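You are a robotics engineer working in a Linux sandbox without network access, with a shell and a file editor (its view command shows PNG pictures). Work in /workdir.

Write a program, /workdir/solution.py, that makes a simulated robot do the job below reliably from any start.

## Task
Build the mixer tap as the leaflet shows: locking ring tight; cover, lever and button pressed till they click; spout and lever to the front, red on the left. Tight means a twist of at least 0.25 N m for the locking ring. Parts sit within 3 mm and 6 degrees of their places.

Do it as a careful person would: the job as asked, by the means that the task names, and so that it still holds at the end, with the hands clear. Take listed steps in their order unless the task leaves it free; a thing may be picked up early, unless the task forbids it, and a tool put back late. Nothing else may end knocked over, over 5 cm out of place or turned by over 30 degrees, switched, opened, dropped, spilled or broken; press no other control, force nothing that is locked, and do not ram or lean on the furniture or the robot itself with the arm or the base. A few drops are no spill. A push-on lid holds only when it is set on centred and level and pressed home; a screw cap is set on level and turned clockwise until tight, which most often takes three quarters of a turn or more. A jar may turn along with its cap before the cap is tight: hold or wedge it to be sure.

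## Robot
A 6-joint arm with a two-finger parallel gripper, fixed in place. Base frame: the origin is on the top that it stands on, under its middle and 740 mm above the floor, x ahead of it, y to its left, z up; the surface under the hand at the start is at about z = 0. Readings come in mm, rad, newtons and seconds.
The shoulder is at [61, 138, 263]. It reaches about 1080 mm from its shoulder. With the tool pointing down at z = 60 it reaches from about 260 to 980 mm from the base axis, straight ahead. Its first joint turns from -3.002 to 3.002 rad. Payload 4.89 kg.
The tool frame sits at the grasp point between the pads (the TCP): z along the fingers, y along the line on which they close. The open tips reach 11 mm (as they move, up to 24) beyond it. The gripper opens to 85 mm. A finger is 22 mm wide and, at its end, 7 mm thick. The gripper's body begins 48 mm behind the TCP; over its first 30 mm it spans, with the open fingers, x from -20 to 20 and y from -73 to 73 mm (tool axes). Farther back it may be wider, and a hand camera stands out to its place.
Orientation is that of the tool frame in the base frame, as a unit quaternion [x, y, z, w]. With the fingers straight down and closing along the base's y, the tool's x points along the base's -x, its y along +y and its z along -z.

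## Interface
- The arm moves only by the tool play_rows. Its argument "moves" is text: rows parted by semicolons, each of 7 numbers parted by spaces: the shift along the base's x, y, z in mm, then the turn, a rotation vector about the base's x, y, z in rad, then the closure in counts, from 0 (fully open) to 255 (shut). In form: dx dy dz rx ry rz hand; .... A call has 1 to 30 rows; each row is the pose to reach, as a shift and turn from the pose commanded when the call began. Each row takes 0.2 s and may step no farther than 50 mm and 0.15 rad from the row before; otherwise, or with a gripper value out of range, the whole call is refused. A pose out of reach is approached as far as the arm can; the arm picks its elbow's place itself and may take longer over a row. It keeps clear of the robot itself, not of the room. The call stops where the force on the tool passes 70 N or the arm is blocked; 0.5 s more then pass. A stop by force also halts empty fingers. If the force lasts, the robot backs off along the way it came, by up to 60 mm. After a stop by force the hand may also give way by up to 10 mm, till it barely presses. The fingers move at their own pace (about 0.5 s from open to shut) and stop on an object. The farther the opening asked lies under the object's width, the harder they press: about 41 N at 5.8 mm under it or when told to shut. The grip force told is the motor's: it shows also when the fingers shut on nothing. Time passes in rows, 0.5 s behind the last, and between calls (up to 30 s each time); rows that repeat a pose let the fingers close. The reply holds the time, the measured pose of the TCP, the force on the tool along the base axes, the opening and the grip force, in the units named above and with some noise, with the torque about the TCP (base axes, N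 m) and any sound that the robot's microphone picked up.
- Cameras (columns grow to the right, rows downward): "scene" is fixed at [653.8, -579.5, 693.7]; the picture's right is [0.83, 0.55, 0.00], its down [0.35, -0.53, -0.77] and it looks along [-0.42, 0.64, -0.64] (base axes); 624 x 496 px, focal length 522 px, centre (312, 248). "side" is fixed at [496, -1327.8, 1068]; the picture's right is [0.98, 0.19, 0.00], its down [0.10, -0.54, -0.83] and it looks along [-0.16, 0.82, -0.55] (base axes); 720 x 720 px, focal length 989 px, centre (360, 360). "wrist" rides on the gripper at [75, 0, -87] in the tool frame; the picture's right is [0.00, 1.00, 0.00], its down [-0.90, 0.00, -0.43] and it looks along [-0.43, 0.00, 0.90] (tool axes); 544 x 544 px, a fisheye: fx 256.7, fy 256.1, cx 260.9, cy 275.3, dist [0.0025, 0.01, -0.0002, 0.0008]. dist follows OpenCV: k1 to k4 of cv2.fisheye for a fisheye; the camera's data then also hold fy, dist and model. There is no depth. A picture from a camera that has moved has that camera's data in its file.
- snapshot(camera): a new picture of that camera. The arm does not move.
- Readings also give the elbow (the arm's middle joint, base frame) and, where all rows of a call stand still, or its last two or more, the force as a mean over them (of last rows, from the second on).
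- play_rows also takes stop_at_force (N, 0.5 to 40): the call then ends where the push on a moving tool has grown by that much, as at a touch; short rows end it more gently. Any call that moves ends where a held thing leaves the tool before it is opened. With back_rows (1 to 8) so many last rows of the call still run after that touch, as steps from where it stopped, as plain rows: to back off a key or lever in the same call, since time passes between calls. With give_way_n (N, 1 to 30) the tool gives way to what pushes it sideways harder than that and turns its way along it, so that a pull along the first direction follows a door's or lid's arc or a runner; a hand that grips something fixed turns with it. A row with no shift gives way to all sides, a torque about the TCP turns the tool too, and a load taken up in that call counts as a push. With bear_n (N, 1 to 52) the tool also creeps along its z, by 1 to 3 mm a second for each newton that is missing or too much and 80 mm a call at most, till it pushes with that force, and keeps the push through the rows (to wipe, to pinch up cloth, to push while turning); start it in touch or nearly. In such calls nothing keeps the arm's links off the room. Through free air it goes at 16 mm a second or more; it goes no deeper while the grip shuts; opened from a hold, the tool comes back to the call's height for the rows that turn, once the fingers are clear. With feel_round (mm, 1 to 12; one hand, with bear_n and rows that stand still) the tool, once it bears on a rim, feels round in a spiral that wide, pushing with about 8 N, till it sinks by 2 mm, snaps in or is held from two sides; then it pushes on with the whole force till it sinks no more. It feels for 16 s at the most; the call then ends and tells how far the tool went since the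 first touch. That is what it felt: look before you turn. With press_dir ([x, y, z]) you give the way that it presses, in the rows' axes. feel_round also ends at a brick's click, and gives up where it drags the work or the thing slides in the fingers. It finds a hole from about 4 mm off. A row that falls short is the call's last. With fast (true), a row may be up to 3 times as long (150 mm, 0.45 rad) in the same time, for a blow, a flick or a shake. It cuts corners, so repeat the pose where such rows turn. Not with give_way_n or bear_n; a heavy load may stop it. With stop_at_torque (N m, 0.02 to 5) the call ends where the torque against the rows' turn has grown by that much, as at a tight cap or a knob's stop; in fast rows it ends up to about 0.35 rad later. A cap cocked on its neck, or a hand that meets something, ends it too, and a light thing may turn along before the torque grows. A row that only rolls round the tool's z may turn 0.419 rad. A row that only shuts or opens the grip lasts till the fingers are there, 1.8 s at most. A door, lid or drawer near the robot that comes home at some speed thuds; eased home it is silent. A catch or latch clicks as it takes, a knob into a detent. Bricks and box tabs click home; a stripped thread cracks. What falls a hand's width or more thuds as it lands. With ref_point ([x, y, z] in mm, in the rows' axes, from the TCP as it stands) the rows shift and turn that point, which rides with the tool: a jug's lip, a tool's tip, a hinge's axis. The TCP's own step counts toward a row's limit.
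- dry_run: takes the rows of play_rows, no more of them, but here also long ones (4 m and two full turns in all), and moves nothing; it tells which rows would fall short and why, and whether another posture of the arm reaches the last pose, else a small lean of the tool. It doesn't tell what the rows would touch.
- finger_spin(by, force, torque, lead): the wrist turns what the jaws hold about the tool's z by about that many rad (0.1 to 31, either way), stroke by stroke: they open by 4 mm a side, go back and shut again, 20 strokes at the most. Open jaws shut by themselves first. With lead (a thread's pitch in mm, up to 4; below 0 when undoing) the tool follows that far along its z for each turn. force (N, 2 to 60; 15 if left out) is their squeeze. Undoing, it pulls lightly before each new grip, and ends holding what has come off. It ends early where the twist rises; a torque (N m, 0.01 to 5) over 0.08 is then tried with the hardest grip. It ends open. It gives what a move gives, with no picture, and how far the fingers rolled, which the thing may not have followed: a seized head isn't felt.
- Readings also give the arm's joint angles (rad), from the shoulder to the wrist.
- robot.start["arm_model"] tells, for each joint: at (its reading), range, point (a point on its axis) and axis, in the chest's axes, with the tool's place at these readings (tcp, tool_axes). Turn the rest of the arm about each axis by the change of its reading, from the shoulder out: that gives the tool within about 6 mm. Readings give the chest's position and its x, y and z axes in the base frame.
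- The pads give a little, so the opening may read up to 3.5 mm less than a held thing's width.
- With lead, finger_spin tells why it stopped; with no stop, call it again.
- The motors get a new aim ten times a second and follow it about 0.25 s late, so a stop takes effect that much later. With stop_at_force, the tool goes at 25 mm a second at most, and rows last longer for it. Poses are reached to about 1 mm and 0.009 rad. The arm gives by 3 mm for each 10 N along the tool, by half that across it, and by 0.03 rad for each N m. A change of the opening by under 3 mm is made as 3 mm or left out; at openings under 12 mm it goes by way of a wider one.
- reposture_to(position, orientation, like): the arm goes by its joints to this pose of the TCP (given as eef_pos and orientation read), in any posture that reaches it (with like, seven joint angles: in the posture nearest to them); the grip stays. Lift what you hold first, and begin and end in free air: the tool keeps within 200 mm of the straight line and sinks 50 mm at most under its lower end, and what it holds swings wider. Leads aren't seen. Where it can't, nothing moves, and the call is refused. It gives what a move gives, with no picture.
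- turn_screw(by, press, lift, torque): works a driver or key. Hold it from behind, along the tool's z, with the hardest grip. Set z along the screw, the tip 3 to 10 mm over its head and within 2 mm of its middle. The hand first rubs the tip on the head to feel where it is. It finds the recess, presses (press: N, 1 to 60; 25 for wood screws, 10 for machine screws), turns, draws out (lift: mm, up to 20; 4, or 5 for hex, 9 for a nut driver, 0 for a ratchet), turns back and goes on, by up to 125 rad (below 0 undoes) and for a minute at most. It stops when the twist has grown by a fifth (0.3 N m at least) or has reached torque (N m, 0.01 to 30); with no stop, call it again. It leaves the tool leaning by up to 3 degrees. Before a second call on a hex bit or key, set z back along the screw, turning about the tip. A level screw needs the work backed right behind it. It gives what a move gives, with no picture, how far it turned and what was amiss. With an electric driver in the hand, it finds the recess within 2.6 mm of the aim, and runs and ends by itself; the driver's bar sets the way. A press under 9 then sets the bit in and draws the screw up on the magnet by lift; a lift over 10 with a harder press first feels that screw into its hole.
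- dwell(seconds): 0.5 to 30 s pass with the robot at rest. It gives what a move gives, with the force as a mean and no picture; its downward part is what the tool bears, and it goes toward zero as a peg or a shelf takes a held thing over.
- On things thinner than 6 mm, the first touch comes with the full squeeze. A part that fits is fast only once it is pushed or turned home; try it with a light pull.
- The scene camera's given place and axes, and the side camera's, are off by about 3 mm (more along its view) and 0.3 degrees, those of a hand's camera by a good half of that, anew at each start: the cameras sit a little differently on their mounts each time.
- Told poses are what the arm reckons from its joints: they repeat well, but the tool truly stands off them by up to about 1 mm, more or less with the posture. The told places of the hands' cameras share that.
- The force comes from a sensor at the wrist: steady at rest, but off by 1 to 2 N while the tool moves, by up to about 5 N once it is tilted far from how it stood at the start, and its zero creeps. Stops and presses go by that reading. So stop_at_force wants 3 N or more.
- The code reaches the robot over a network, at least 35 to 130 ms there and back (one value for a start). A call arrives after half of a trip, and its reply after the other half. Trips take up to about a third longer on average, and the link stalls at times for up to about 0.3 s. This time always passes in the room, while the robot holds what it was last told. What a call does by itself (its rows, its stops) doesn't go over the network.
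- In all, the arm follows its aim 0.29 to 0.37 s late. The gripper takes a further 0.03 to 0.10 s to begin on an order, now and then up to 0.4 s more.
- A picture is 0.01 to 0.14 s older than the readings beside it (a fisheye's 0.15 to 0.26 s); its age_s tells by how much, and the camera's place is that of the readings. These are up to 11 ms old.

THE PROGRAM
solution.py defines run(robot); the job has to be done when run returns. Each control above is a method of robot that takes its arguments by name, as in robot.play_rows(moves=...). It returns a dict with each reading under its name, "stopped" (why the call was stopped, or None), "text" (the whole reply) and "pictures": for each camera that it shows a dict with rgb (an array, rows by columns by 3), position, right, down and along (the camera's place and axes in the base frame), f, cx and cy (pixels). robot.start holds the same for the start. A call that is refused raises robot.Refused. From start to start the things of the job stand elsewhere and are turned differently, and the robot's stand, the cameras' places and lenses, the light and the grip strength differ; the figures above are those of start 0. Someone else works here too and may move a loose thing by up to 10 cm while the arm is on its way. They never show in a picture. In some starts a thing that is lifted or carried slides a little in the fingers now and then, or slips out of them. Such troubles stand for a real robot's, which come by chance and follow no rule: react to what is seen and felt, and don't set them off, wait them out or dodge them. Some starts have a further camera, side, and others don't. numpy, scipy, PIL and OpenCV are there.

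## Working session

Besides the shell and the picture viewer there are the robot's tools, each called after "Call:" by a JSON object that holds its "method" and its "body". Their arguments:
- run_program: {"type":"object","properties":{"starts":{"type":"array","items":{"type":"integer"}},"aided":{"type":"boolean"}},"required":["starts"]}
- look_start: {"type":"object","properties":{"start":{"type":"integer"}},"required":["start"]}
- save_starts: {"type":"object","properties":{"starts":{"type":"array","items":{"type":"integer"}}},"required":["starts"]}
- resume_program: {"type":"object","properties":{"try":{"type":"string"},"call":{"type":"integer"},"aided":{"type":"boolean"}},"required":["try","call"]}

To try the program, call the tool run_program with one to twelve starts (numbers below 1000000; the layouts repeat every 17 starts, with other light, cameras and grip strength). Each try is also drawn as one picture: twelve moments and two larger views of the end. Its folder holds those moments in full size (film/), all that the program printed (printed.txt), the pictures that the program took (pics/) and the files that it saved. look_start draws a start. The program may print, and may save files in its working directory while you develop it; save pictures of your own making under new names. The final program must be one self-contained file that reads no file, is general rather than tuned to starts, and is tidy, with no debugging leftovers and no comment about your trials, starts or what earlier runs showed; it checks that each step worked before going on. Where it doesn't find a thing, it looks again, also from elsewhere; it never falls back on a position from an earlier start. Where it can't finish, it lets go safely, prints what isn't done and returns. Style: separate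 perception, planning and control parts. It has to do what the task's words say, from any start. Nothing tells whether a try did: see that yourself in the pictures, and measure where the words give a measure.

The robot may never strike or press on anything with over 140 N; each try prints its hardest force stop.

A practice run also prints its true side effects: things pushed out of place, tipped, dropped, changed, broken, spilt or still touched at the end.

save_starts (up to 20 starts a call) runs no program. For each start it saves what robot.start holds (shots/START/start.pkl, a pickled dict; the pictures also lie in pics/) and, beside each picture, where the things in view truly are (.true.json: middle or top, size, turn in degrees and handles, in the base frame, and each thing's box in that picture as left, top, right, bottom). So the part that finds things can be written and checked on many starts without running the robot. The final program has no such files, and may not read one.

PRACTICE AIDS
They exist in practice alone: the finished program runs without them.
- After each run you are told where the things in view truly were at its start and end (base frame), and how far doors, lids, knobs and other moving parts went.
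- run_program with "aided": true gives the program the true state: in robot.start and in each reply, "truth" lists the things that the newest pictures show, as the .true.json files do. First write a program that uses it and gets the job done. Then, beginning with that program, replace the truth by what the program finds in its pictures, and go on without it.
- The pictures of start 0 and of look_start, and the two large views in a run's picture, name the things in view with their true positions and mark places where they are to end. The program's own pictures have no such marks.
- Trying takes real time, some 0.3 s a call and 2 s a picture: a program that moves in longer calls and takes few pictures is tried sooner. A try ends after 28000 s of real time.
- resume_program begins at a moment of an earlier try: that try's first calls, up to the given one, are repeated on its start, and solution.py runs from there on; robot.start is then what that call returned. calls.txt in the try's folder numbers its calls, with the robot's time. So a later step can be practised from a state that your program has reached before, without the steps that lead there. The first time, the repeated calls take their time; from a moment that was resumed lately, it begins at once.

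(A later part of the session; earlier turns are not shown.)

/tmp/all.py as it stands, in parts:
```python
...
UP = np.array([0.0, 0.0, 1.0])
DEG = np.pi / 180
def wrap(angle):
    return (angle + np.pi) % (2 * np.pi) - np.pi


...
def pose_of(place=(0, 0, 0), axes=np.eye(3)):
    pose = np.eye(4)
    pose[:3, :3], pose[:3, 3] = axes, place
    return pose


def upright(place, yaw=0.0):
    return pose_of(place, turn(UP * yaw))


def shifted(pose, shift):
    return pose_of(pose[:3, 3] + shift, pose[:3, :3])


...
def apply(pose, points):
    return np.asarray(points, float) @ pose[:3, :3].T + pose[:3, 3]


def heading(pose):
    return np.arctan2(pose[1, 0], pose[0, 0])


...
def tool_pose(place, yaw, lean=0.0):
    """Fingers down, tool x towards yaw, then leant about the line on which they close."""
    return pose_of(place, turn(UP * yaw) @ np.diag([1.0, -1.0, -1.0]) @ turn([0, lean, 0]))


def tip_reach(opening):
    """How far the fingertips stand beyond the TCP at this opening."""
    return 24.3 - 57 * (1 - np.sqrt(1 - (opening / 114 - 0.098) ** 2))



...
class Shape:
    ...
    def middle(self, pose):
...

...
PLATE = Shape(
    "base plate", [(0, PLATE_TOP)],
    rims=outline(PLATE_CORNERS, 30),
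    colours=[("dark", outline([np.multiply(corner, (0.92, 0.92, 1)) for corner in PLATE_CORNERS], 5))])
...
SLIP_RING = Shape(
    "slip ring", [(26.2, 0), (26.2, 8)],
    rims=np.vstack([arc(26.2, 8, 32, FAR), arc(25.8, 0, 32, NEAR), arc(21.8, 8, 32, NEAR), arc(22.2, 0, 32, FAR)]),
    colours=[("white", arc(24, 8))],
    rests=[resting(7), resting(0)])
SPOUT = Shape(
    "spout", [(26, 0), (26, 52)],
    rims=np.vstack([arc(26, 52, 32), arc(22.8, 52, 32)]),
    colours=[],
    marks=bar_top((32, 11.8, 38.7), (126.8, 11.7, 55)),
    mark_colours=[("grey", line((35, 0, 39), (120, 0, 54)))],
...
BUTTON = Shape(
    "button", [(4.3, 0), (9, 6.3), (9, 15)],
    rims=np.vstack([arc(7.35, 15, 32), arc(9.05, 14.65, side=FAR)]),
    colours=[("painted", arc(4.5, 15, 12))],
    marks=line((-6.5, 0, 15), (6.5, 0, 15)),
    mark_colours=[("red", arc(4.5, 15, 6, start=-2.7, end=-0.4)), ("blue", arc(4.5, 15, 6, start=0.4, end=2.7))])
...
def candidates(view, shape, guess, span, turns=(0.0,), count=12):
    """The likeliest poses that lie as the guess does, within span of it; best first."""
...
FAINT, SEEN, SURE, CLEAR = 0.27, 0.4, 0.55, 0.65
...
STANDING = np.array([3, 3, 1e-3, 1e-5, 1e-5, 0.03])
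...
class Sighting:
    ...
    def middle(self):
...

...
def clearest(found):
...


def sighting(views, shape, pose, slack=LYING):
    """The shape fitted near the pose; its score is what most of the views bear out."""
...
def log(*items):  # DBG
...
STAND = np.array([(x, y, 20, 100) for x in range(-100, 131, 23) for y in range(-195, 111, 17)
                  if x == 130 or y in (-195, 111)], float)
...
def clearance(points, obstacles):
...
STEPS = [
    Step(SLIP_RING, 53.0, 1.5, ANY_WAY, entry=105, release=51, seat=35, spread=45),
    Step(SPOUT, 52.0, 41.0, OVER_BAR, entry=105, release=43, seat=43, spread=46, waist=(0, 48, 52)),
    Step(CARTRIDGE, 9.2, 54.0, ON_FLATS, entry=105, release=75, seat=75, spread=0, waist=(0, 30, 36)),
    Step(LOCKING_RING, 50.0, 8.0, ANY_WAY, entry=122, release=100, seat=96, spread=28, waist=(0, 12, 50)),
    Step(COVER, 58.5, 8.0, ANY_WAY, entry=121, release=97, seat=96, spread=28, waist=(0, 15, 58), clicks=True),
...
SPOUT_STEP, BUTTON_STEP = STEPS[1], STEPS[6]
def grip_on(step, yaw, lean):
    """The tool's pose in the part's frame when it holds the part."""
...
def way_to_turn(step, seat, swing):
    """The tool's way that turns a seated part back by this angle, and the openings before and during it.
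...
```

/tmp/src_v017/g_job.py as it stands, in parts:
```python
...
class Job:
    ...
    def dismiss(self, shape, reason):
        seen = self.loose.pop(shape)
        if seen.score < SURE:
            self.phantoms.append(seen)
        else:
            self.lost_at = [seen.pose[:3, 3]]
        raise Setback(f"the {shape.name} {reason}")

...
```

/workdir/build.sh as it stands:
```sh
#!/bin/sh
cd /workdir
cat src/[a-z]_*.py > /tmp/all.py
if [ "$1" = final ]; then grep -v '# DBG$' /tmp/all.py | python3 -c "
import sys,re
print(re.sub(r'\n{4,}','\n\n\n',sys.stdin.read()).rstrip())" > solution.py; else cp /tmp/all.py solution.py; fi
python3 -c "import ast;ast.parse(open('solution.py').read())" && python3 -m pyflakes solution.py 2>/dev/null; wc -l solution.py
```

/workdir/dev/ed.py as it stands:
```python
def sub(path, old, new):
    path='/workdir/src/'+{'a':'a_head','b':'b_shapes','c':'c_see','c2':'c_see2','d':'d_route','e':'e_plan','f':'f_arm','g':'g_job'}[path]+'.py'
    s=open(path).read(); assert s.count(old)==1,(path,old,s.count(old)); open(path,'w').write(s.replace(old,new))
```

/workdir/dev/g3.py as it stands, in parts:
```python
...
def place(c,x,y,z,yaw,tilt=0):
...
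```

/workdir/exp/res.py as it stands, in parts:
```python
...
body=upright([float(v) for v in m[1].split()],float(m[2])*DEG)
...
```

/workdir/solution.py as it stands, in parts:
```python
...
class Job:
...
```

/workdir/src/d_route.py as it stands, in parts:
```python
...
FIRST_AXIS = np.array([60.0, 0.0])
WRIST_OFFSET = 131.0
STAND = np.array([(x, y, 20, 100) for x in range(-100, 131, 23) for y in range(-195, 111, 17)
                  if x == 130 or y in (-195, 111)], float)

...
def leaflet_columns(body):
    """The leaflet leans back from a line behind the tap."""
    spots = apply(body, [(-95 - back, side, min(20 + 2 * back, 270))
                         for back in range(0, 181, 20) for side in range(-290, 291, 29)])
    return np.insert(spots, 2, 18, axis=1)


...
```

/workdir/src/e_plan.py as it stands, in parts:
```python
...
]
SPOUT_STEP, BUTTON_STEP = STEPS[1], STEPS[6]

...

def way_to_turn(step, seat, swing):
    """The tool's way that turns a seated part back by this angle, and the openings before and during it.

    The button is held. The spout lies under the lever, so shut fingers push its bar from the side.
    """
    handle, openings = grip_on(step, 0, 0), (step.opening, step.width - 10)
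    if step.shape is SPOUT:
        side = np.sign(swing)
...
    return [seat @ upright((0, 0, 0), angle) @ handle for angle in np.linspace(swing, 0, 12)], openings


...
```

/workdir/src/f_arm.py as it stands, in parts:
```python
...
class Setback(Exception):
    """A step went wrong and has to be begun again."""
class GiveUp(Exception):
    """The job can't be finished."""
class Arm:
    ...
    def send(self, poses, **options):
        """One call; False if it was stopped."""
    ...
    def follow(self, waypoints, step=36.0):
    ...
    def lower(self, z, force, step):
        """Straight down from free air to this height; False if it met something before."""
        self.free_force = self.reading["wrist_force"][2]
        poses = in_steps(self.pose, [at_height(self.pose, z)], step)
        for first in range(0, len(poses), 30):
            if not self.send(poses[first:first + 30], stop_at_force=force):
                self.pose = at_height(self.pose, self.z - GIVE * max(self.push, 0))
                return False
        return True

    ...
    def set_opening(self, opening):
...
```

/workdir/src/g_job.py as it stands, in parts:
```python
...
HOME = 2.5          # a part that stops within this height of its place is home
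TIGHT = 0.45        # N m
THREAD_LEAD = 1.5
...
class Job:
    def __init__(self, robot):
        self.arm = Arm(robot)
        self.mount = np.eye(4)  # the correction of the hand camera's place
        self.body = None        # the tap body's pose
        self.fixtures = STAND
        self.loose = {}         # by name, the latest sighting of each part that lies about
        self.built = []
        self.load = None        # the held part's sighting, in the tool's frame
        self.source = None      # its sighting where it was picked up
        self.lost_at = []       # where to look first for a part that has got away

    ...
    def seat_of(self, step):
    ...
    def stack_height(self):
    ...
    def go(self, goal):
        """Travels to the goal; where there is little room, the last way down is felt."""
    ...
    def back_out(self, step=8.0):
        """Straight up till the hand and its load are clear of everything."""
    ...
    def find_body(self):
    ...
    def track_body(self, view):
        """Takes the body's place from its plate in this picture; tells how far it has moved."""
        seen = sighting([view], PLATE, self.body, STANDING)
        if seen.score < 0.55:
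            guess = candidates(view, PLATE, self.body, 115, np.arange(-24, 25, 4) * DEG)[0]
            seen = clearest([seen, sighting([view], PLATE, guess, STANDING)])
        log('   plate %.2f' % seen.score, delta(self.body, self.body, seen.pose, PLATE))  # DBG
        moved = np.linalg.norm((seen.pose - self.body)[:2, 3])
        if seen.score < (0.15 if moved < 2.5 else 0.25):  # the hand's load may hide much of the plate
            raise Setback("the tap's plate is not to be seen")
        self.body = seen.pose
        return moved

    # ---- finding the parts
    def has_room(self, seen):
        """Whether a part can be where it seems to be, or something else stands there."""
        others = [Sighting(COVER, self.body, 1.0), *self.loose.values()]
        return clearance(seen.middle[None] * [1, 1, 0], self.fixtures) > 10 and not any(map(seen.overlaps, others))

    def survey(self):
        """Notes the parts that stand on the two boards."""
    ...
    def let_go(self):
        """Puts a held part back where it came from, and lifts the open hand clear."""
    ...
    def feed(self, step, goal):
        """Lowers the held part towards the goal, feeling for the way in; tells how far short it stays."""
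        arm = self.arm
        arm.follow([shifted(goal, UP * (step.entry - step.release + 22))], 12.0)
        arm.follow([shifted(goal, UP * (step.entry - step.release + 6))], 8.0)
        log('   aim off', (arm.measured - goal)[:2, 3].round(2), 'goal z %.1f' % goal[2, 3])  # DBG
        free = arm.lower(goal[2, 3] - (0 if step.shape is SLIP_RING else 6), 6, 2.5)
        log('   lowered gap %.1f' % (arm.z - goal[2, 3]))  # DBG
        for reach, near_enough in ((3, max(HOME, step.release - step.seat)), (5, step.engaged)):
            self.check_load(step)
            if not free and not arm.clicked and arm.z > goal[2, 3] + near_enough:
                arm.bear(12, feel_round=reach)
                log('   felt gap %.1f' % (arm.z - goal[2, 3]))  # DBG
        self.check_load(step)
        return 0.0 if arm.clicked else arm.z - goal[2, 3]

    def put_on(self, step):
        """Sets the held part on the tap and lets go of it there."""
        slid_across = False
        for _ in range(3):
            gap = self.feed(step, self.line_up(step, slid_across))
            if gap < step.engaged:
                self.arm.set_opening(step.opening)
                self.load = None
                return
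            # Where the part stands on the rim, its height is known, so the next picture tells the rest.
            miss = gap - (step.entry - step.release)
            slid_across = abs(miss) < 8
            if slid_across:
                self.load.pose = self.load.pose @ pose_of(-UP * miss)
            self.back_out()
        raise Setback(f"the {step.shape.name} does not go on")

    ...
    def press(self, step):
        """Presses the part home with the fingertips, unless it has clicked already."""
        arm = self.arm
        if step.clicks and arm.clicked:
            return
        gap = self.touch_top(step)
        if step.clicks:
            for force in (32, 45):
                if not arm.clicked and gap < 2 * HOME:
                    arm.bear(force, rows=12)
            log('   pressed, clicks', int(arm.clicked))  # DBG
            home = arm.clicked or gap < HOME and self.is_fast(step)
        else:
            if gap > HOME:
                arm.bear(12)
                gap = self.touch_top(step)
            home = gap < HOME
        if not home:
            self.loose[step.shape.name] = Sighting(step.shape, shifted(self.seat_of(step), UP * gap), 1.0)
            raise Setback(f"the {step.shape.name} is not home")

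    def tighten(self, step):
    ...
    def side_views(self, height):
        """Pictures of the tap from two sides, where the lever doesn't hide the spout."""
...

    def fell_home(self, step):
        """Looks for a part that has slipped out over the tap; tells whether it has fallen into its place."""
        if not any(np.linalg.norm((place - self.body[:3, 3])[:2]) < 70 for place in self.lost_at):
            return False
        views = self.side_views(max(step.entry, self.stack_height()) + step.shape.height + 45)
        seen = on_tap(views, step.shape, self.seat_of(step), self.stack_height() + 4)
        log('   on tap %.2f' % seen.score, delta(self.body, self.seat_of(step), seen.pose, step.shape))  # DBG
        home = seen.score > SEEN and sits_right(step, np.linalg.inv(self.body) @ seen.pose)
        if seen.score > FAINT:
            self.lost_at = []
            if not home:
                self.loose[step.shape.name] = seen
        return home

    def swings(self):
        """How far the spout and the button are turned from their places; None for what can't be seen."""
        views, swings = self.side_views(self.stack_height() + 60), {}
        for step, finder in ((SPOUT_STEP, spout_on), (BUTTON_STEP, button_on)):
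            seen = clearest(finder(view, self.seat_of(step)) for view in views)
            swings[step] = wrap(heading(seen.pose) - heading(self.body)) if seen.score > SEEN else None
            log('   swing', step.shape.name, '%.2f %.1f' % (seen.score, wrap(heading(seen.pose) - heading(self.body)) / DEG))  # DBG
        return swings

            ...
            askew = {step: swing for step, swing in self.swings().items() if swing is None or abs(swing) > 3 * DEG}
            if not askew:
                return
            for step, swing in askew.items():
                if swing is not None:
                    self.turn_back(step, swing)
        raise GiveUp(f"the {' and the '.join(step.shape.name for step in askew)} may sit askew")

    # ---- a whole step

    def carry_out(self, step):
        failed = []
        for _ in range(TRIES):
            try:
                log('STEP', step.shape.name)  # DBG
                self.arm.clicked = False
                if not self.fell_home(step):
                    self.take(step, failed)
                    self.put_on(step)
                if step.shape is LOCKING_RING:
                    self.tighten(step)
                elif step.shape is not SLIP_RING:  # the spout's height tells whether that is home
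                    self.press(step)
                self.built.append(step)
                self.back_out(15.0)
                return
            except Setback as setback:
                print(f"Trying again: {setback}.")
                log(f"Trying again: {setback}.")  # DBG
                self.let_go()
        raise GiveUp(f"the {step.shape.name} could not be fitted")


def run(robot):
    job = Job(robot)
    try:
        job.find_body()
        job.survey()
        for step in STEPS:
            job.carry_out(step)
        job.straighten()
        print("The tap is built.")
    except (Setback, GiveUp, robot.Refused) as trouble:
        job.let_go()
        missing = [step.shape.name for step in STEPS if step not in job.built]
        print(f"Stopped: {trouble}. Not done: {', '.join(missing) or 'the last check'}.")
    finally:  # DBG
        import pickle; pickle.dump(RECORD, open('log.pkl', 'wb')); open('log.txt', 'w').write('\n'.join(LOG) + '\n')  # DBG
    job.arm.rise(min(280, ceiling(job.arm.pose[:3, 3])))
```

```bash
cd /workdir/dev && python3 - <<'EOF'
from ed import sub
# room test
sub('g','''        return clearance(seen.middle[None] * [1, 1, 0], self.fixtures) > 10 and not any(map(seen.overlaps, others))
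''','''        return is_free(seen.middle, self.body) and not any(map(seen.overlaps, others))
''')
sub('d','''    spots = apply(body, [(-95 - back, side, min(20 + 2 * back, 270))
                         for back in range(0, 181, 20) for side in range(-290, 291, 29)])
    return np.insert(spots, 2, 18, axis=1)
''','''    spots = apply(body, [(-LEAFLET_FOOT - back, side, min(20 + 2 * back, 270))
                         for back in range(0, 181, 20) for side in range(-290, 291, 29)])
    return np.insert(spots, 2, 18, axis=1)


def is_free(place, body):
    """Whether the worktop at this place is clear of the leaflet and of the robot's stand."""
    ahead, beside, _ = apply(np.linalg.inv(body), place)
    return (ahead > -LEAFLET_FOOT or abs(beside) > 270) and clearance(place[None] * [1, 1, 0], STAND) > 10
''')
sub('d','''WRIST_OFFSET = 131.0
''','''WRIST_OFFSET = 131.0
LEAFLET_FOOT = 95.0
''')
# plate
sub('g','''        if seen.score < 0.55:
            guess = candidates(view, PLATE, self.body, 115, np.arange(-24, 25, 4) * DEG)[0]
            seen = clearest([seen, sighting([view], PLATE, guess, STANDING)])
''','''        if seen.score < SURE:
            guess = candidates(view, PLATE, self.body, 115, np.arange(-24, 25, 4) * DEG)[0]
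            elsewhere = sighting([view], PLATE, guess, STANDING)
            seen = elsewhere if elsewhere.score > max(seen.score + 0.13, 0.25) else seen
''')
sub('g','''        moved = np.linalg.norm((seen.pose - self.body)[:2, 3])
        if seen.score < (0.15 if moved < 2.5 else 0.25):  # the hand's load may hide much of the plate
            raise Setback("the tap's plate is not to be seen")
        self.body = seen.pose
        return moved
''','''        if seen.score < 0.13:
            raise Setback("the tap's plate is not to be seen")
        moved = np.linalg.norm((seen.pose - self.body)[:2, 3])
        if seen.score > SEEN or moved > 2.5:  # where the load hides much of the plate, earlier pictures tell more
            self.body = seen.pose
        return moved
''')
# lowering that falls short
sub('f','''            if not self.send(poses[first:first + 30], stop_at_force=force):
''','''            if not self.send(poses[first:first + 30], stop_at_force=force) or self.z > self.pose[2, 3] + 3.5:
''')
sub('f','''False if it met something before."""''','''False if it met something or fell short."""''')
# a part that meets nothing
sub('g','''        free = arm.lower(goal[2, 3] - (0 if step.shape is SLIP_RING else 6), 6, 2.5)
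        log('   lowered gap %.1f' % (arm.z - goal[2, 3]))  # DBG
''','''        slides_down = step.shape is SLIP_RING
        free = arm.lower(goal[2, 3] - (0 if slides_down else 11), 6, 2.5)
        log('   lowered gap %.1f' % (arm.z - goal[2, 3]))  # DBG
        if free and not slides_down and not arm.clicked:
            raise Setback(f"the {step.shape.name} has not met the tap")
''')
sub('g','''                self.arm.set_opening(step.opening)
                self.load = None
                return
''','''                self.arm.set_opening(step.opening)
                self.load, self.lost_at = None, [self.body[:3, 3]]
                return
''')
sub('g','''        if not home:
            self.loose[step.shape.name] = Sighting(step.shape, shifted(self.seat_of(step), UP * gap), 1.0)
''','''        if not home:
            self.lost_at = []
            self.loose[step.shape.name] = Sighting(step.shape, shifted(self.seat_of(step), UP * gap), 1.0)
''')
sub('g','''                self.built.append(step)
                self.back_out(15.0)
''','''                self.built, self.lost_at = self.built + [step], []
                self.back_out(15.0)
''')
sub('g','''        self.lost_at = []       # where to look first for a part that has got away''','''        self.lost_at = []       # where to look first for a part that has left the hand''')
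sub('g','''Looks for a part that has slipped out over the tap; tells whether it has fallen into its place.''','''Looks for a part that has left the hand over the tap; tells whether it is in its place.''')
sub('g','def fell_home(','def is_in_place(')
sub('g','self.fell_home(','self.is_in_place(')
# straightening
sub('e','''def way_to_turn(step, seat, swing):
    """The tool's way that turns a seated part back by this angle, and the openings before and during it.

    The button is held. The spout lies under the lever, so shut fingers push its bar from the side.
    """
    handle, openings = grip_on(step, 0, 0), (step.opening, step.width - 10)
    if step.shape is SPOUT:
        side = np.sign(swing)
''','''def way_to_turn(step, seat, swing, under_lever):
    """The tool's way that turns a seated part back by this angle, and the openings before and during it.

    The button is held, and so is the spout's bar; under the lever, shut fingers push that from the side.
    """
    if step.shape is BUTTON:
        handle, openings = grip_on(step, 0, 0), (step.opening, step.width - 10)
    elif not under_lever:
        handle, openings = tool_pose((52, 0, 32 + tip_reach(24)), 0), (42, 19)
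    else:
        side = np.sign(swing)
''')
sub('e','''SPOUT_STEP, BUTTON_STEP = STEPS[1], STEPS[6]''','''SPOUT_STEP, LEVER_STEP, BUTTON_STEP = STEPS[1], STEPS[5], STEPS[6]''')
s=open('/workdir/src/g_job.py').read()
a=s.index('    def swings(self):'); b=s.index('    # ---- a whole step')
s=s[:a]+'''    def swings(self, steps):
        """How far these parts are turned from their places; infinite for what can't be seen."""
        views, swings = self.side_views(self.stack_height() + 60), {}
        for step in steps:
            finder = spout_on if step.shape is SPOUT else button_on
            seen = clearest(finder(view, self.seat_of(step)) for view in views)
            swings[step] = wrap(heading(seen.pose) - heading(self.body)) if seen.score > SEEN else np.inf
            log('   swing', step.shape.name, '%.2f %.1f' % (seen.score, wrap(heading(seen.pose) - heading(self.body)) / DEG))  # DBG
        return swings

    def turn_back(self, step, swing):
        """Turns a part that sits on the tap back by this angle."""
        arm = self.arm
        way, (before, during) = way_to_turn(step, self.seat_of(step), swing, LEVER_STEP in self.built)
        arm.asked = before
        self.go(way[0] @ pose_of(-UP * 60))
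        if arm.follow(way[:1], 8.0):
            arm.set_opening(during)
            arm.follow(way, 3.0)
        arm.set_opening(before)
        arm.follow([arm.pose @ pose_of(-UP * 60)], 15.0)
        if step.clicks:
            self.press(step)

    def straighten(self, steps, tolerance):
        """Turns these parts on the tap till they face the front; gives the names of those that may not."""
        swings = dict.fromkeys(steps, np.inf)
        for goes_left in (3, 2, 1, 0):
            try:
                swings = self.swings(steps)
                if max(map(abs, swings.values())) < tolerance:
                    break
                for step, swing in swings.items():
                    if goes_left and tolerance <= abs(swing) < np.inf:
                        self.turn_back(step, swing)
            except Setback as setback:
                self.recover(setback)
        return [step.shape.name for step, swing in swings.items() if abs(swing) > ASKEW]

'''+s[b:]
open('/workdir/src/g_job.py','w').write(s)
sub('g','''                print(f"Trying again: {setback}.")
                log(f"Trying again: {setback}.")  # DBG
                self.let_go()
        raise GiveUp(f"the {step.shape.name} could not be fitted")
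''','''                self.recover(setback)
        raise GiveUp(f"the {step.shape.name} could not be fitted")

    def recover(self, setback):
        print(f"Trying again: {setback}.")
        log(f"Trying again: {setback}.")  # DBG
        self.let_go()

    def build(self):
        self.find_body()
        self.survey()
        for step in STEPS:
            if step is LEVER_STEP:  # till now the spout can be reached from above
                self.straighten([SPOUT_STEP], 2.2 * DEG)
            self.carry_out(step)
        askew = self.straighten([SPOUT_STEP, BUTTON_STEP], 3.3 * DEG)
        if askew:
            raise GiveUp(f"the {' and the '.join(askew)} may sit askew")
''')
sub('g','''        job.find_body()
        job.survey()
        for step in STEPS:
            job.carry_out(step)
        job.straighten()
''','''        job.build()
''')
sub('g','''    # ---- a whole step
''','''    # ---- the steps in their order
''')
sub('g','''TIGHT = 0.45 ''','''ASKEW = 5 * DEG
TIGHT = 0.45 ''')
EOF
cd /workdir; cat > exp/swing.py <<'EOF'
def work(job):
    arm=job.arm
    for a in (0.07,-0.3):
        step=SPOUT_STEP
        way,(before,during)=way_to_turn(step, job.seat_of(step) @ upright((0,0,0),a), -a, False)
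        arm.asked=before; job.go(way[0] @ pose_of(-UP*60)); arm.follow(way[:1],8.0); arm.set_opening(during); arm.follow(way,3.0)
        arm.set_opening(before); arm.follow([arm.pose @ pose_of(-UP*60)],15.0)
        print(job.straighten([step],2.2*DEG))
EOF
python3 exp/res.py 043 45 5 exp/swing.py; for s in 45 47; do grep -B1 'STEP lever' runs/043_start$s/log.txt | head -1; done; grep -n ' 37[0-9]\.\| 36[0-9]\.' runs/043_start45/calls.txt
```

```text
      t401 [352.7 -21.3 184.5] F[ 0.8  0.1 -0.1] w28.1 
      t354 [332.7 165.4 184.8] F[ 0.   0.5 -0.3] w28.1 
166:166 360.2 s play_rows
167:167 360.3 s snapshot
168:168 360.4 s dry_run
169:169 362.7 s play_rows
170:170 362.8 s snapshot
171:171 363.2 s dry_run
172:172 365.5 s play_rows
173:173 365.6 s snapshot
174:174 367.0 s play_rows
175:175 370.1 s play_rows
176:176 371.2 s play_rows
177:177 372.5 s play_rows
178:178 373.6 s play_rows
179:179 375.7 s play_rows
180:180 379.3 s play_rows
181:181 379.4 s snapshot
```

```bash
cd /workdir && ./build.sh && cat >> solution.py <<'EOF'


_straighten = Job.straighten
def straighten(job, steps, tolerance):
    arm = job.arm
    if len(steps) == 1:
        a = np.random.default_rng(int(job.body[1, 3] + 1000)).choice([0.07, -0.07, 0.25, -0.25])
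        log('TWIST', a / DEG)
        way, (before, during) = way_to_turn(SPOUT_STEP, job.seat_of(SPOUT_STEP) @ upright((0, 0, 0), a), -a, False)
        arm.asked = before; job.go(way[0] @ pose_of(-UP * 60)); arm.follow(way[:1], 8.0); arm.set_opening(during); arm.follow(way, 3.0)
        arm.set_opening(before); arm.follow([arm.pose @ pose_of(-UP * 60)], 15.0)
    return _straighten(job, steps, tolerance)
Job.straighten = straighten
EOF
```

```text
1806 solution.py
```

Call:
{"method": "run_program", "body": {"starts": [44,45,46,47,49,37], "aided": true}}

```text
start 44: the program ran to its end; ended at 467 s after 246 calls; force stops 0; side effects: none; picture: runs/044_start44/film.png
truly, at the start (base frame, mm): slip ring middle [240.0, 418.0, 19.0], turned -104.0 degrees; swivel spout middle [291.0, 277.0, 35.0], turned -104.0 degrees; ceramic cartridge middle [357.0, 343.0, 44.0], turned 136.0 degrees; locking ring middle [322.0, -113.0, 21.0], turned 3.0 degrees; dome cover middle [407.0, -217.0, 23.0], turned 0.0 degrees; tap lever middle [379.0, -324.0, 30.0], turned 58.0 degrees; index button middle [321.0, -234.0, 16.0], turned 152.0 degrees; leaflet middle [551.0, 83.0, 133.0], turned -90.0 degrees; spout board middle [283.0, 341.0, 19.0], turned -104.0 degrees; tap body middle [331.0, 80.0, 53.0], turned -90.0 degrees
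truly, at the end (base frame, mm): slip ring middle [353.0, 80.0, 39.0], turned -157.0 degrees; swivel spout middle [302.0, 81.0, 70.0], turned -91.0 degrees; ceramic cartridge middle [352.0, 80.0, 111.0], turned -90.0 degrees; locking ring middle [353.0, 80.0, 108.0], turned 26.0 degrees; dome cover middle [353.0, 80.0, 111.0], turned -20.0 degrees; tap lever middle [313.0, 79.0, 153.0], turned -89.0 degrees; index button middle [353.0, 80.0, 160.0], turned -91.0 degrees; tap body middle [330.0, 80.0, 53.0], turned -90.0 degrees; leaflet middle [551.0, 83.0, 133.0], turned -90.0 degrees; spout board middle [282.0, 341.0, 19.0], turned -104.0 degrees; lever board middle [299.0, -200.0, 11.0], turned -93.0 degrees
The tap is built.

start 45: the program ran to its end; ended at 454 s after 240 calls; force stops 0; side effects: none; picture: runs/044_start45/film.png
truly, at the start (base frame, mm): slip ring middle [235.0, 315.0, 19.0], turned -84.0 degrees; swivel spout middle [330.0, 200.0, 35.0], turned -84.0 degrees; ceramic cartridge middle [305.0, 276.0, 44.0], turned -133.0 degrees; locking ring middle [381.0, -287.0, 21.0], turned 25.0 degrees; dome cover middle [285.0, -306.0, 23.0], turned 64.0 degrees; tap lever middle [345.0, -390.0, 30.0], turned -87.0 degrees; index button middle [235.0, -387.0, 16.0], turned -119.0 degrees; leaflet middle [558.0, -24.0, 133.0], turned -91.0 degrees; spout board middle [301.0, 257.0, 19.0], turned -84.0 degrees; tap body middle [331.0, -20.0, 53.0], turned -90.0 degrees
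truly, at the end (base frame, mm): slip ring middle [353.0, -21.0, 39.0], turned -112.0 degrees; swivel spout middle [302.0, -19.0, 70.0], turned -91.0 degrees; ceramic cartridge middle [351.0, -20.0, 111.0], turned -90.0 degrees; locking ring middle [353.0, -20.0, 108.0], turned 47.0 degrees; dome cover middle [353.0, -20.0, 111.0], turned 137.0 degrees; tap lever middle [313.0, -21.0, 153.0], turned -89.0 degrees; index button middle [353.0, -20.0, 160.0], turned -92.0 degrees; tap body middle [330.0, -20.0, 53.0], turned -90.0 degrees; leaflet middle [558.0, -24.0, 133.0], turned -91.0 degrees; spout board middle [302.0, 257.0, 19.0], turned -84.0 degrees; lever board middle [311.0, -312.0, 11.0], turned -87.0 degrees
The tap is built.

start 46: the program ran to its end; ended at 566 s after 314 calls; force stops 0; side effects: none; picture: runs/044_start46/film.png
truly, at the start (base frame, mm): slip ring middle [245.0, 264.0, 19.0], turned -96.0 degrees; swivel spout middle [316.0, 131.0, 35.0], turned -95.0 degrees; ceramic cartridge middle [363.0, 209.0, 44.0], turned -21.0 degrees; locking ring middle [291.0, -370.0, 21.0], turned -15.0 degrees; dome cover middle [231.0, -510.0, 23.0], turned 98.0 degrees; tap lever middle [350.0, -485.0, 30.0], turned -90.0 degrees; index button middle [387.0, -427.0, 16.0], turned 160.0 degrees; leaflet middle [552.0, -120.0, 133.0], turned -90.0 degrees; spout board middle [299.0, 193.0, 19.0], turned -96.0 degrees; tap body middle [330.0, -120.0, 53.0], turned -90.0 degrees
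truly, at the end (base frame, mm): slip ring middle [353.0, -119.0, 39.0], turned -136.0 degrees; swivel spout middle [302.0, -119.0, 70.0], turned -90.0 degrees; ceramic cartridge middle [352.0, -119.0, 111.0], turned -90.0 degrees; locking ring middle [353.0, -119.0, 108.0], turned -10.0 degrees; dome cover middle [353.0, -119.0, 111.0], turned -138.0 degrees; tap lever middle [313.0, -119.0, 153.0], turned -90.0 degrees; index button middle [353.0, -118.0, 160.0], turned -91.0 degrees; tap body middle [330.0, -119.0, 53.0], turned -90.0 degrees; leaflet middle [552.0, -120.0, 133.0], turned -90.0 degrees; lever board middle [320.0, -405.0, 11.0], turned -90.0 degrees; spout board middle [299.0, 193.0, 19.0], turned -96.0 degrees
Trying again: the locking ring was not lifted.
Trying again: the arm was stopped on its way.
Trying again: the fingers met something beside the locking ring.
The tap is built.

start 47: the program ran to its end; ended at 507 s after 280 calls; force stops 0; side effects: none; picture: runs/044_start47/film.png
truly, at the start (base frame, mm): slip ring middle [-6.0, 321.0, 19.0], turned -49.0 degrees; swivel spout middle [138.0, 279.0, 35.0], turned -49.0 degrees; ceramic cartridge middle [89.0, 441.0, 44.0], turned 136.0 degrees; locking ring middle [496.0, 10.0, 21.0], turned 53.0 degrees; dome cover middle [470.0, -131.0, 23.0], turned -173.0 degrees; tap lever middle [562.0, -103.0, 30.0], turned -133.0 degrees; index button middle [412.0, -67.0, 16.0], turned -89.0 degrees; spout board middle [82.0, 310.0, 19.0], turned -49.0 degrees
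truly, at the end (base frame, mm): slip ring middle [335.0, 165.0, 39.0], turned -75.0 degrees; swivel spout middle [298.0, 130.0, 70.0], turned -45.0 degrees; ceramic cartridge middle [334.0, 165.0, 111.0], turned -45.0 degrees; locking ring middle [335.0, 165.0, 108.0], turned 89.0 degrees; dome cover middle [335.0, 165.0, 111.0], turned -132.0 degrees; tap lever middle [307.0, 137.0, 153.0], turned -44.0 degrees; index button middle [335.0, 166.0, 160.0], turned -47.0 degrees; tap body middle [319.0, 150.0, 53.0], turned -45.0 degrees; leaflet middle [522.0, 250.0, 133.0], turned -39.0 degrees; spout board middle [82.0, 310.0, 19.0], turned -49.0 degrees; lever board middle [486.0, -97.0, 11.0], turned -38.0 degrees
Trying again: the cartridge was not lifted.
The tap is built.

start 49: the program ran to its end; ended at 499 s after 322 calls; force stops 0; side effects: none; picture: runs/044_start49/film.png
truly, at the start (base frame, mm): slip ring middle [253.0, 525.0, 19.0], turned -89.0 degrees; swivel spout middle [339.0, 402.0, 35.0], turned -88.0 degrees; ceramic cartridge middle [291.0, 463.0, 44.0], turned 71.0 degrees; locking ring middle [236.0, -90.0, 21.0], turned -143.0 degrees; dome cover middle [364.0, -104.0, 23.0], turned -178.0 degrees; tap lever middle [373.0, -197.0, 30.0], turned 98.0 degrees; index button middle [429.0, -93.0, 16.0], turned -135.0 degrees; spout board middle [315.0, 461.0, 19.0], turned -89.0 degrees; tap body middle [331.0, 180.0, 53.0], turned -90.0 degrees
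truly, at the end (base frame, mm): slip ring middle [354.0, 180.0, 39.0], turned -163.0 degrees; swivel spout middle [302.0, 180.0, 70.0], turned -90.0 degrees; ceramic cartridge middle [352.0, 180.0, 111.0], turned -89.0 degrees; locking ring middle [353.0, 180.0, 108.0], turned -91.0 degrees; dome cover middle [353.0, 180.0, 111.0], turned -134.0 degrees; tap lever middle [313.0, 179.0, 153.0], turned -89.0 degrees; index button middle [353.0, 180.0, 160.0], turned -91.0 degrees; tap body middle [331.0, 180.0, 53.0], turned -90.0 degrees; leaflet middle [558.0, 187.0, 133.0], turned -92.0 degrees; spout board middle [315.0, 461.0, 19.0], turned -89.0 degrees; lever board middle [320.0, -105.0, 11.0], turned -90.0 degrees
The tap is built.

start 37: the program ran to its end; ended at 494 s after 259 calls; force stops 0; side effects: none; picture: runs/044_start37/film.png
truly, at the start (base frame, mm): slip ring middle [-10.0, 363.0, 19.0], turned -54.0 degrees; swivel spout middle [130.0, 310.0, 35.0], turned -54.0 degrees; ceramic cartridge middle [107.0, 387.0, 44.0], turned 105.0 degrees; locking ring middle [452.0, 57.0, 21.0], turned -39.0 degrees; dome cover middle [400.0, -72.0, 23.0], turned -169.0 degrees; tap lever middle [575.0, -20.0, 30.0], turned 82.0 degrees; index button middle [395.0, 34.0, 16.0], turned -10.0 degrees; leaflet middle [440.0, 341.0, 133.0], turned -45.0 degrees; tap body middle [283.0, 184.0, 53.0], turned -45.0 degrees; lever board middle [477.0, -25.0, 11.0], turned -45.0 degrees; spout board middle [77.0, 345.0, 19.0], turned -54.0 degrees
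truly, at the end (base frame, mm): slip ring middle [299.0, 200.0, 39.0], turned -91.0 degrees; swivel spout middle [262.0, 164.0, 70.0], turned -46.0 degrees; ceramic cartridge middle [298.0, 199.0, 111.0], turned -45.0 degrees; locking ring middle [298.0, 200.0, 108.0], turned 3.0 degrees; dome cover middle [298.0, 200.0, 111.0], turned -96.0 degrees; tap lever middle [270.0, 173.0, 153.0], turned -47.0 degrees; index button middle [299.0, 200.0, 160.0], turned -46.0 degrees; tap body middle [283.0, 184.0, 53.0], turned -45.0 degrees; leaflet middle [440.0, 341.0, 133.0], turned -45.0 degrees; spout board middle [77.0, 345.0, 19.0], turned -54.0 degrees; lever board middle [477.0, -25.0, 11.0], turned -45.0 degrees
truly, parts that move: dehumidifier key slides from 0 (shut) to 3 (open) mm: -0 at the start, -0 to -0 on the way, -0 at the end
The tap is built.
```

```bash
cd /workdir; for s in 37 44 45 46 47 49; do echo == $s; sed -n '/TWIST/,$p' runs/044_start$s/log.txt | grep 'TWIST\|swing\|out of reach\|Trying\|grip yaw\|lowered' | cut -c1-150 | tr '\n' ';' | tr -s ' '; echo; done
```

```text
== 37
TWIST -14.32394487827058; t349 [262.4 165.5 109.2] F[-0.3 0. 0. ] w42.2 out of reach, approached as far as the arm can: row 8 (row 8: the arm would meet the robot's bo; t352 [262.4 165.3 109.2] F[0.7 0.5 0.3] w25.8 out of reach, approached as far as the arm can: row 2 (row 2: the arm would meet the robot's body;; swing spout 0.71 -0.9; grip yaw -30 lean 0 room 26.4; lowered gap 12.5; grip yaw 0 lean 0 room 72.1; grip yaw 0 lean 0 room 72.5; lowered gap 4.3; swing spout 0.72 -1.0; swing button 0.88 -1.0;
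== 44
TWIST 14.32394487827058; t344 [301.1 80.4 121.7] F[-0.7 0.4 0.3] w41.6 out of reach, approached as far as the arm can: row 6 (row 6: the arm would meet the robot's bo; t346 [301. 80.4 120.6] F[-0.5 0.2 0.2] w19.6 out of reach, approached as far as the arm can: row 2 (row 2: the arm would meet the robot's bo; swing spout 0.73 -0.6; grip yaw 30 lean 0 room 27.0; lowered gap 0.8; grip yaw 0 lean 0 room 60.3; lowered gap 0.6; swing spout 0.70 -0.4; swing button 0.88 -0.4;
== 45
TWIST 4.010704565915763; t343 [301.6 -22. 135.7] F[0. 0.1 0.5] w41.4 out of reach, approached as far as the arm can: row 4 (row 4: the arm would meet the robot's body;; t345 [301.6 -22. 135.7] F[0.6 0.4 0.5] w19.6 out of reach, approached as far as the arm can: row 2 (row 2: the arm would meet the robot's body;; swing spout 0.76 -0.3; grip yaw 0 lean 0 room 40.3; lowered gap 0.8; grip yaw 0 lean 0 room 107.5; lowered gap -1.0; swing spout 0.77 -0.9; swing button 0.87 -1.2;
== 46
TWIST -4.010704565915763; swing spout 0.74 -3.4; swing spout 0.75 -0.5; grip yaw 0 lean 0 room 13.6; lowered gap 0.8; grip yaw 0 lean 0 room 14.2; lowered gap 5.9; swing spout 0.72 0.5; swing button 0.84 -1.3;
== 47
TWIST 4.010704565915763; swing spout 0.83 4.6; swing spout 0.77 -0.1; grip yaw 0 lean 0 room 79.0; lowered gap 0.8; grip yaw 0 lean 0 room 124.6; lowered gap 6.5; swing spout 0.79 0.0; swing button 0.89 -1.9;
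== 49
TWIST -4.010704565915763; swing spout 0.81 -4.7; swing spout 0.71 0.8; grip yaw 0 lean 0 room 48.7; lowered gap 12.4; grip yaw 45 lean 11 room 0.9; lowered gap 0.7; swing spout 0.75 0.3; swing button 0.88 -0.8;
```

```bash
cd /workdir/dev && python3 - <<'EOF'
from ed import sub
s=open('/workdir/src/e_plan.py').read()
a=s.index('def way_to_turn'); b=s.index('    return [seat @ upright((0, 0, 0), angle)')
s=s[:a]+'''def way_to_turn(step, seat, swing, covered):
    """The tool's way that turns a seated part back by this angle, and the openings before and during it.

    The topmost part is held. Once other parts cover the spout, shut fingers push its bar from the side.
    """
    handle, openings = grip_on(step, step.grips[0], 0), (step.opening, step.width - 10)
    if covered:
        side = np.sign(swing)
        handle = tool_pose((50, 21.7 * side, 28), side * np.pi / 2, -0.5) @ pose_of(-UP * tip_reach(0))
        openings, swing = (0, 0), swing + 0.18 * side
'''+s[b:]
open('/workdir/src/e_plan.py','w').write(s)
sub('e','SPOUT_STEP, LEVER_STEP, BUTTON_STEP = STEPS[1], STEPS[5], STEPS[6]','SPOUT_STEP, BUTTON_STEP = STEPS[1], STEPS[6]')
sub('g','LEVER_STEP in self.built)','step is not self.built[-1])')
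sub('g','''            if step is LEVER_STEP:  # till now the spout can be reached from above
                self.straighten([SPOUT_STEP], 2.2 * DEG)
            self.carry_out(step)
''','''            self.carry_out(step)
            if step is SPOUT_STEP:
                self.straighten([step], 1.7 * DEG)
''')
EOF
cd ..; sed -n '/STEP locking/,/STEP cover/p' runs/044_start46/log.txt | grep -v picture | sed -n '12,62p' | cut -c1-165
```

```text
      t179 [ 291.8 -369.6   36.4] F[-0.1  0.5  0.6] w63.2 
      t181 [ 291.8 -369.5   36.6] F[0.4 0.5 0.6] w50.0 
      t182 [ 291.6 -369.4   38.5] F[ 0.   0.  -1.4] w50.0 
      t184 [ 291.4 -369.4   82.3] F[-0.1  0.9 -0.7] w39.2 stopped in row 7: the held thing left the tool; the commanded pose is now the measured one
Trying again: the locking ring was not lifted.
      t185 [ 291.5 -369.3   82.4] F[-0.2  0.7 -0.7] w50.4 
STEP locking ring
      t187 [ 310.1 -441.9  249.6] F[-0.6  0.2 -0.3] w85.2 
   TRUTH locking ring [291.0, -370.0, 21.0] -> [293.0, -368.0, 21.0] yaw -15.0 -11.0 tilt 0
   search locking ring [ 291. -369.   45.] [([293, -368, 32], 0, 0.91), ([293, -368, 32], 180, 0.66)]
      t193 [ 312.7 -440.   102.7] F[ 0.  -0.3  0.2] w85.2 
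      t195 [ 297.5 -370.   102.6] F[-0.2 -0.3  0.1] w85.2 
   spot locking ring 0.83 [ 293.4 -367.9   32.3] tilt 1.3 [0.89, 0.83] [0.4 -0.1 -0.1 | 0.3 -1.1 1.3]
   grip yaw 105 lean 0 room 56.2
      t198 [ 293.1 -368.3   95.1] F[ 0.4  0.  -0.3] w85.2 
   above 0.89 last 0.90 [ 293.5 -367.9   32.2] tilt 1.0 [0.1 0.0 -0.1 | -0.4 0.2 1.8]
   settled 0.89 [-0.1 0.2 0.8 | -0.0 1.0 -0.0]
      t199 [ 293.5 -368.    65.8] F[ 0.4  0.1 -0.3] w63.2 
      t202 [ 293.5 -368.2   35.5] F[ 0.5  0.  -0.2] w63.2 
      t203 [ 293.9 -368.1   37.5] F[ 0.  -0.1 -0.8] w63.2 
      t205 [ 293.9 -368.1   37.6] F[ 0.6  0.8 -0.7] w50.0 
      t206 [ 293.8 -367.9   39.2] F[ 0.7  1.2 -1.9] w50.0 
      t208 [ 293.6 -367.5   83.4] F[ 0.3 -0.5 -1.5] w50.0 
      t209 [ 313.1 -288.3  118.9] F[ 0.3 -0.8 -0.6] w39.2 stopped in row 4: the held thing left the tool; the commanded pose is now the measured one
Trying again: the arm was stopped on its way.
      t211 [ 313.1 -288.3  118.9] F[ 0.4 -1.1 -0.3] w50.4 
STEP locking ring
      t213 [ 325.6 -399.4  249.8] F[-0.3  0.4 -0.6] w85.2 
   TRUTH locking ring [293.0, -368.0, 21.0] -> [302.0, -335.0, 21.0] yaw -11.0 1.0 tilt 0
   search locking ring [ 303. -328.   63.] [([302, -334, 32], 0, 0.91), ([302, -334, 31], 180, 0.67)]
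      t218 [ 325.1 -405.2  102.3] F[-0.3  0.3  0.2] w85.2 
      t221 [ 306.8 -336.   102.7] F[ 0.6 -0.1 -0.2] w85.2 
   spot locking ring 0.83 [ 302.2 -334.3   32.3] tilt 1.6 [0.9, 0.83] [-0.1 -0.2 -0.1 | 0.5 -1.4 0.1]
   grip yaw 105 lean 0 room 65.6
      t224 [ 302.5 -334.7   95.5] F[ 0.1 -0.1 -0.2] w85.2 
   above 0.90 last 0.91 [ 302.3 -334.2   32.4] tilt 1.3 [0.1 0.0 0.0 | -0.4 0.1 1.6]
   settled 0.90 [-0.1 0.1 0.6 | -0.3 1.3 -0.0]
      t225 [ 301.9 -334.2   65.8] F[0.5 0.2 0.1] w63.2 
      t228 [ 302.2 -334.2   37.4] F[ 0.5 -0.3  0.7] w63.2 stopped in row 11: FORCE; 's line, as far along as the tool got
Trying again: the fingers met something beside the locking ring.
      t230 [ 302.2 -334.2   37.4] F[ 0.4  0.3 -0.6] w75.2 
      t231 [ 302.3 -334.    68.4] F[-0.4 -0.3 -0.4] w75.2 
STEP locking ring
      t233 [ 325.4 -405.6  103. ] F[ 0.   0.3 -0.7] w85.2 
      t235 [ 307.3 -336.2  103.2] F[ 1.2  0.  -0.6] w85.2 
   spot locking ring 0.83 [ 302.3 -334.2   32.1] tilt 1.7 [0.9, 0.83] [0.0 -0.1 -0.9 | 0.7 -1.5 1.3]
   grip yaw 165 lean 0 room 64.7
      t237 [ 302.1 -334.4   95.3] F[ 0.3  0.  -0.4] w85.2 
   above 0.85 last 0.85 [ 302.3 -334.1   32.7] tilt 1.6 [0.0 0.1 0.6 | -0.0 0.1 1.2]
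   settled 0.85 [-0.0 0.1 0.3 | -0.7 1.4 -0.0]
      t239 [ 302.2 -334.4   65.3] F[-0.1 -0.3  0.4] w63.2 
```

```bash
cd /workdir && cat > dev/judge.py <<'EOF'
# judge.py RUN: lists setbacks and odd events of each try from its log
import sys,glob,re
for d in sorted(glob.glob(f'/workdir/runs/{sys.argv[1]}_start*'),key=lambda d:int(d.split('start')[1])):
    try: T=open(d+'/log.txt').read().splitlines()
    except Exception: print(d,'no log'); continue
    out=[]; step=''
    for t in T:
        u=t.strip()
        if u.startswith('STEP'): step=u[5:9]
        elif u.startswith('Trying'): out.append('!'+u[18:])
        elif u.startswith('stand up'): out.append(step+':UP')
        elif u.startswith('search'): out.append('S')
        elif u.startswith('swing') and (float(u.split()[2])<0.55 or abs(float(u.split()[3]))>1.7): out.append(u)
        elif u.startswith('plate') and float(u.split()[1])<0.3: out.append(step+':'+u[:24])
        elif u.startswith('lowered') and float(u.split()[2])>16: out.append(step+':L'+u.split()[2])
        elif u.startswith('fast'): out.append(step+':'+u)
        elif 'out of reach' in u: out.append(step+':reach')
        elif 'passed' in u or 'blocked' in u: out.append(step+':FORCESTOP')
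        if 'thud' in u or 'pop' in u or 'crack' in u: out.append(step+':'+re.search(r'heard: ([^/]*)',u)[1].strip())
    print(d.split('start')[1],' '.join(out))
EOF
./build.sh
```

```text
1803 solution.py
```

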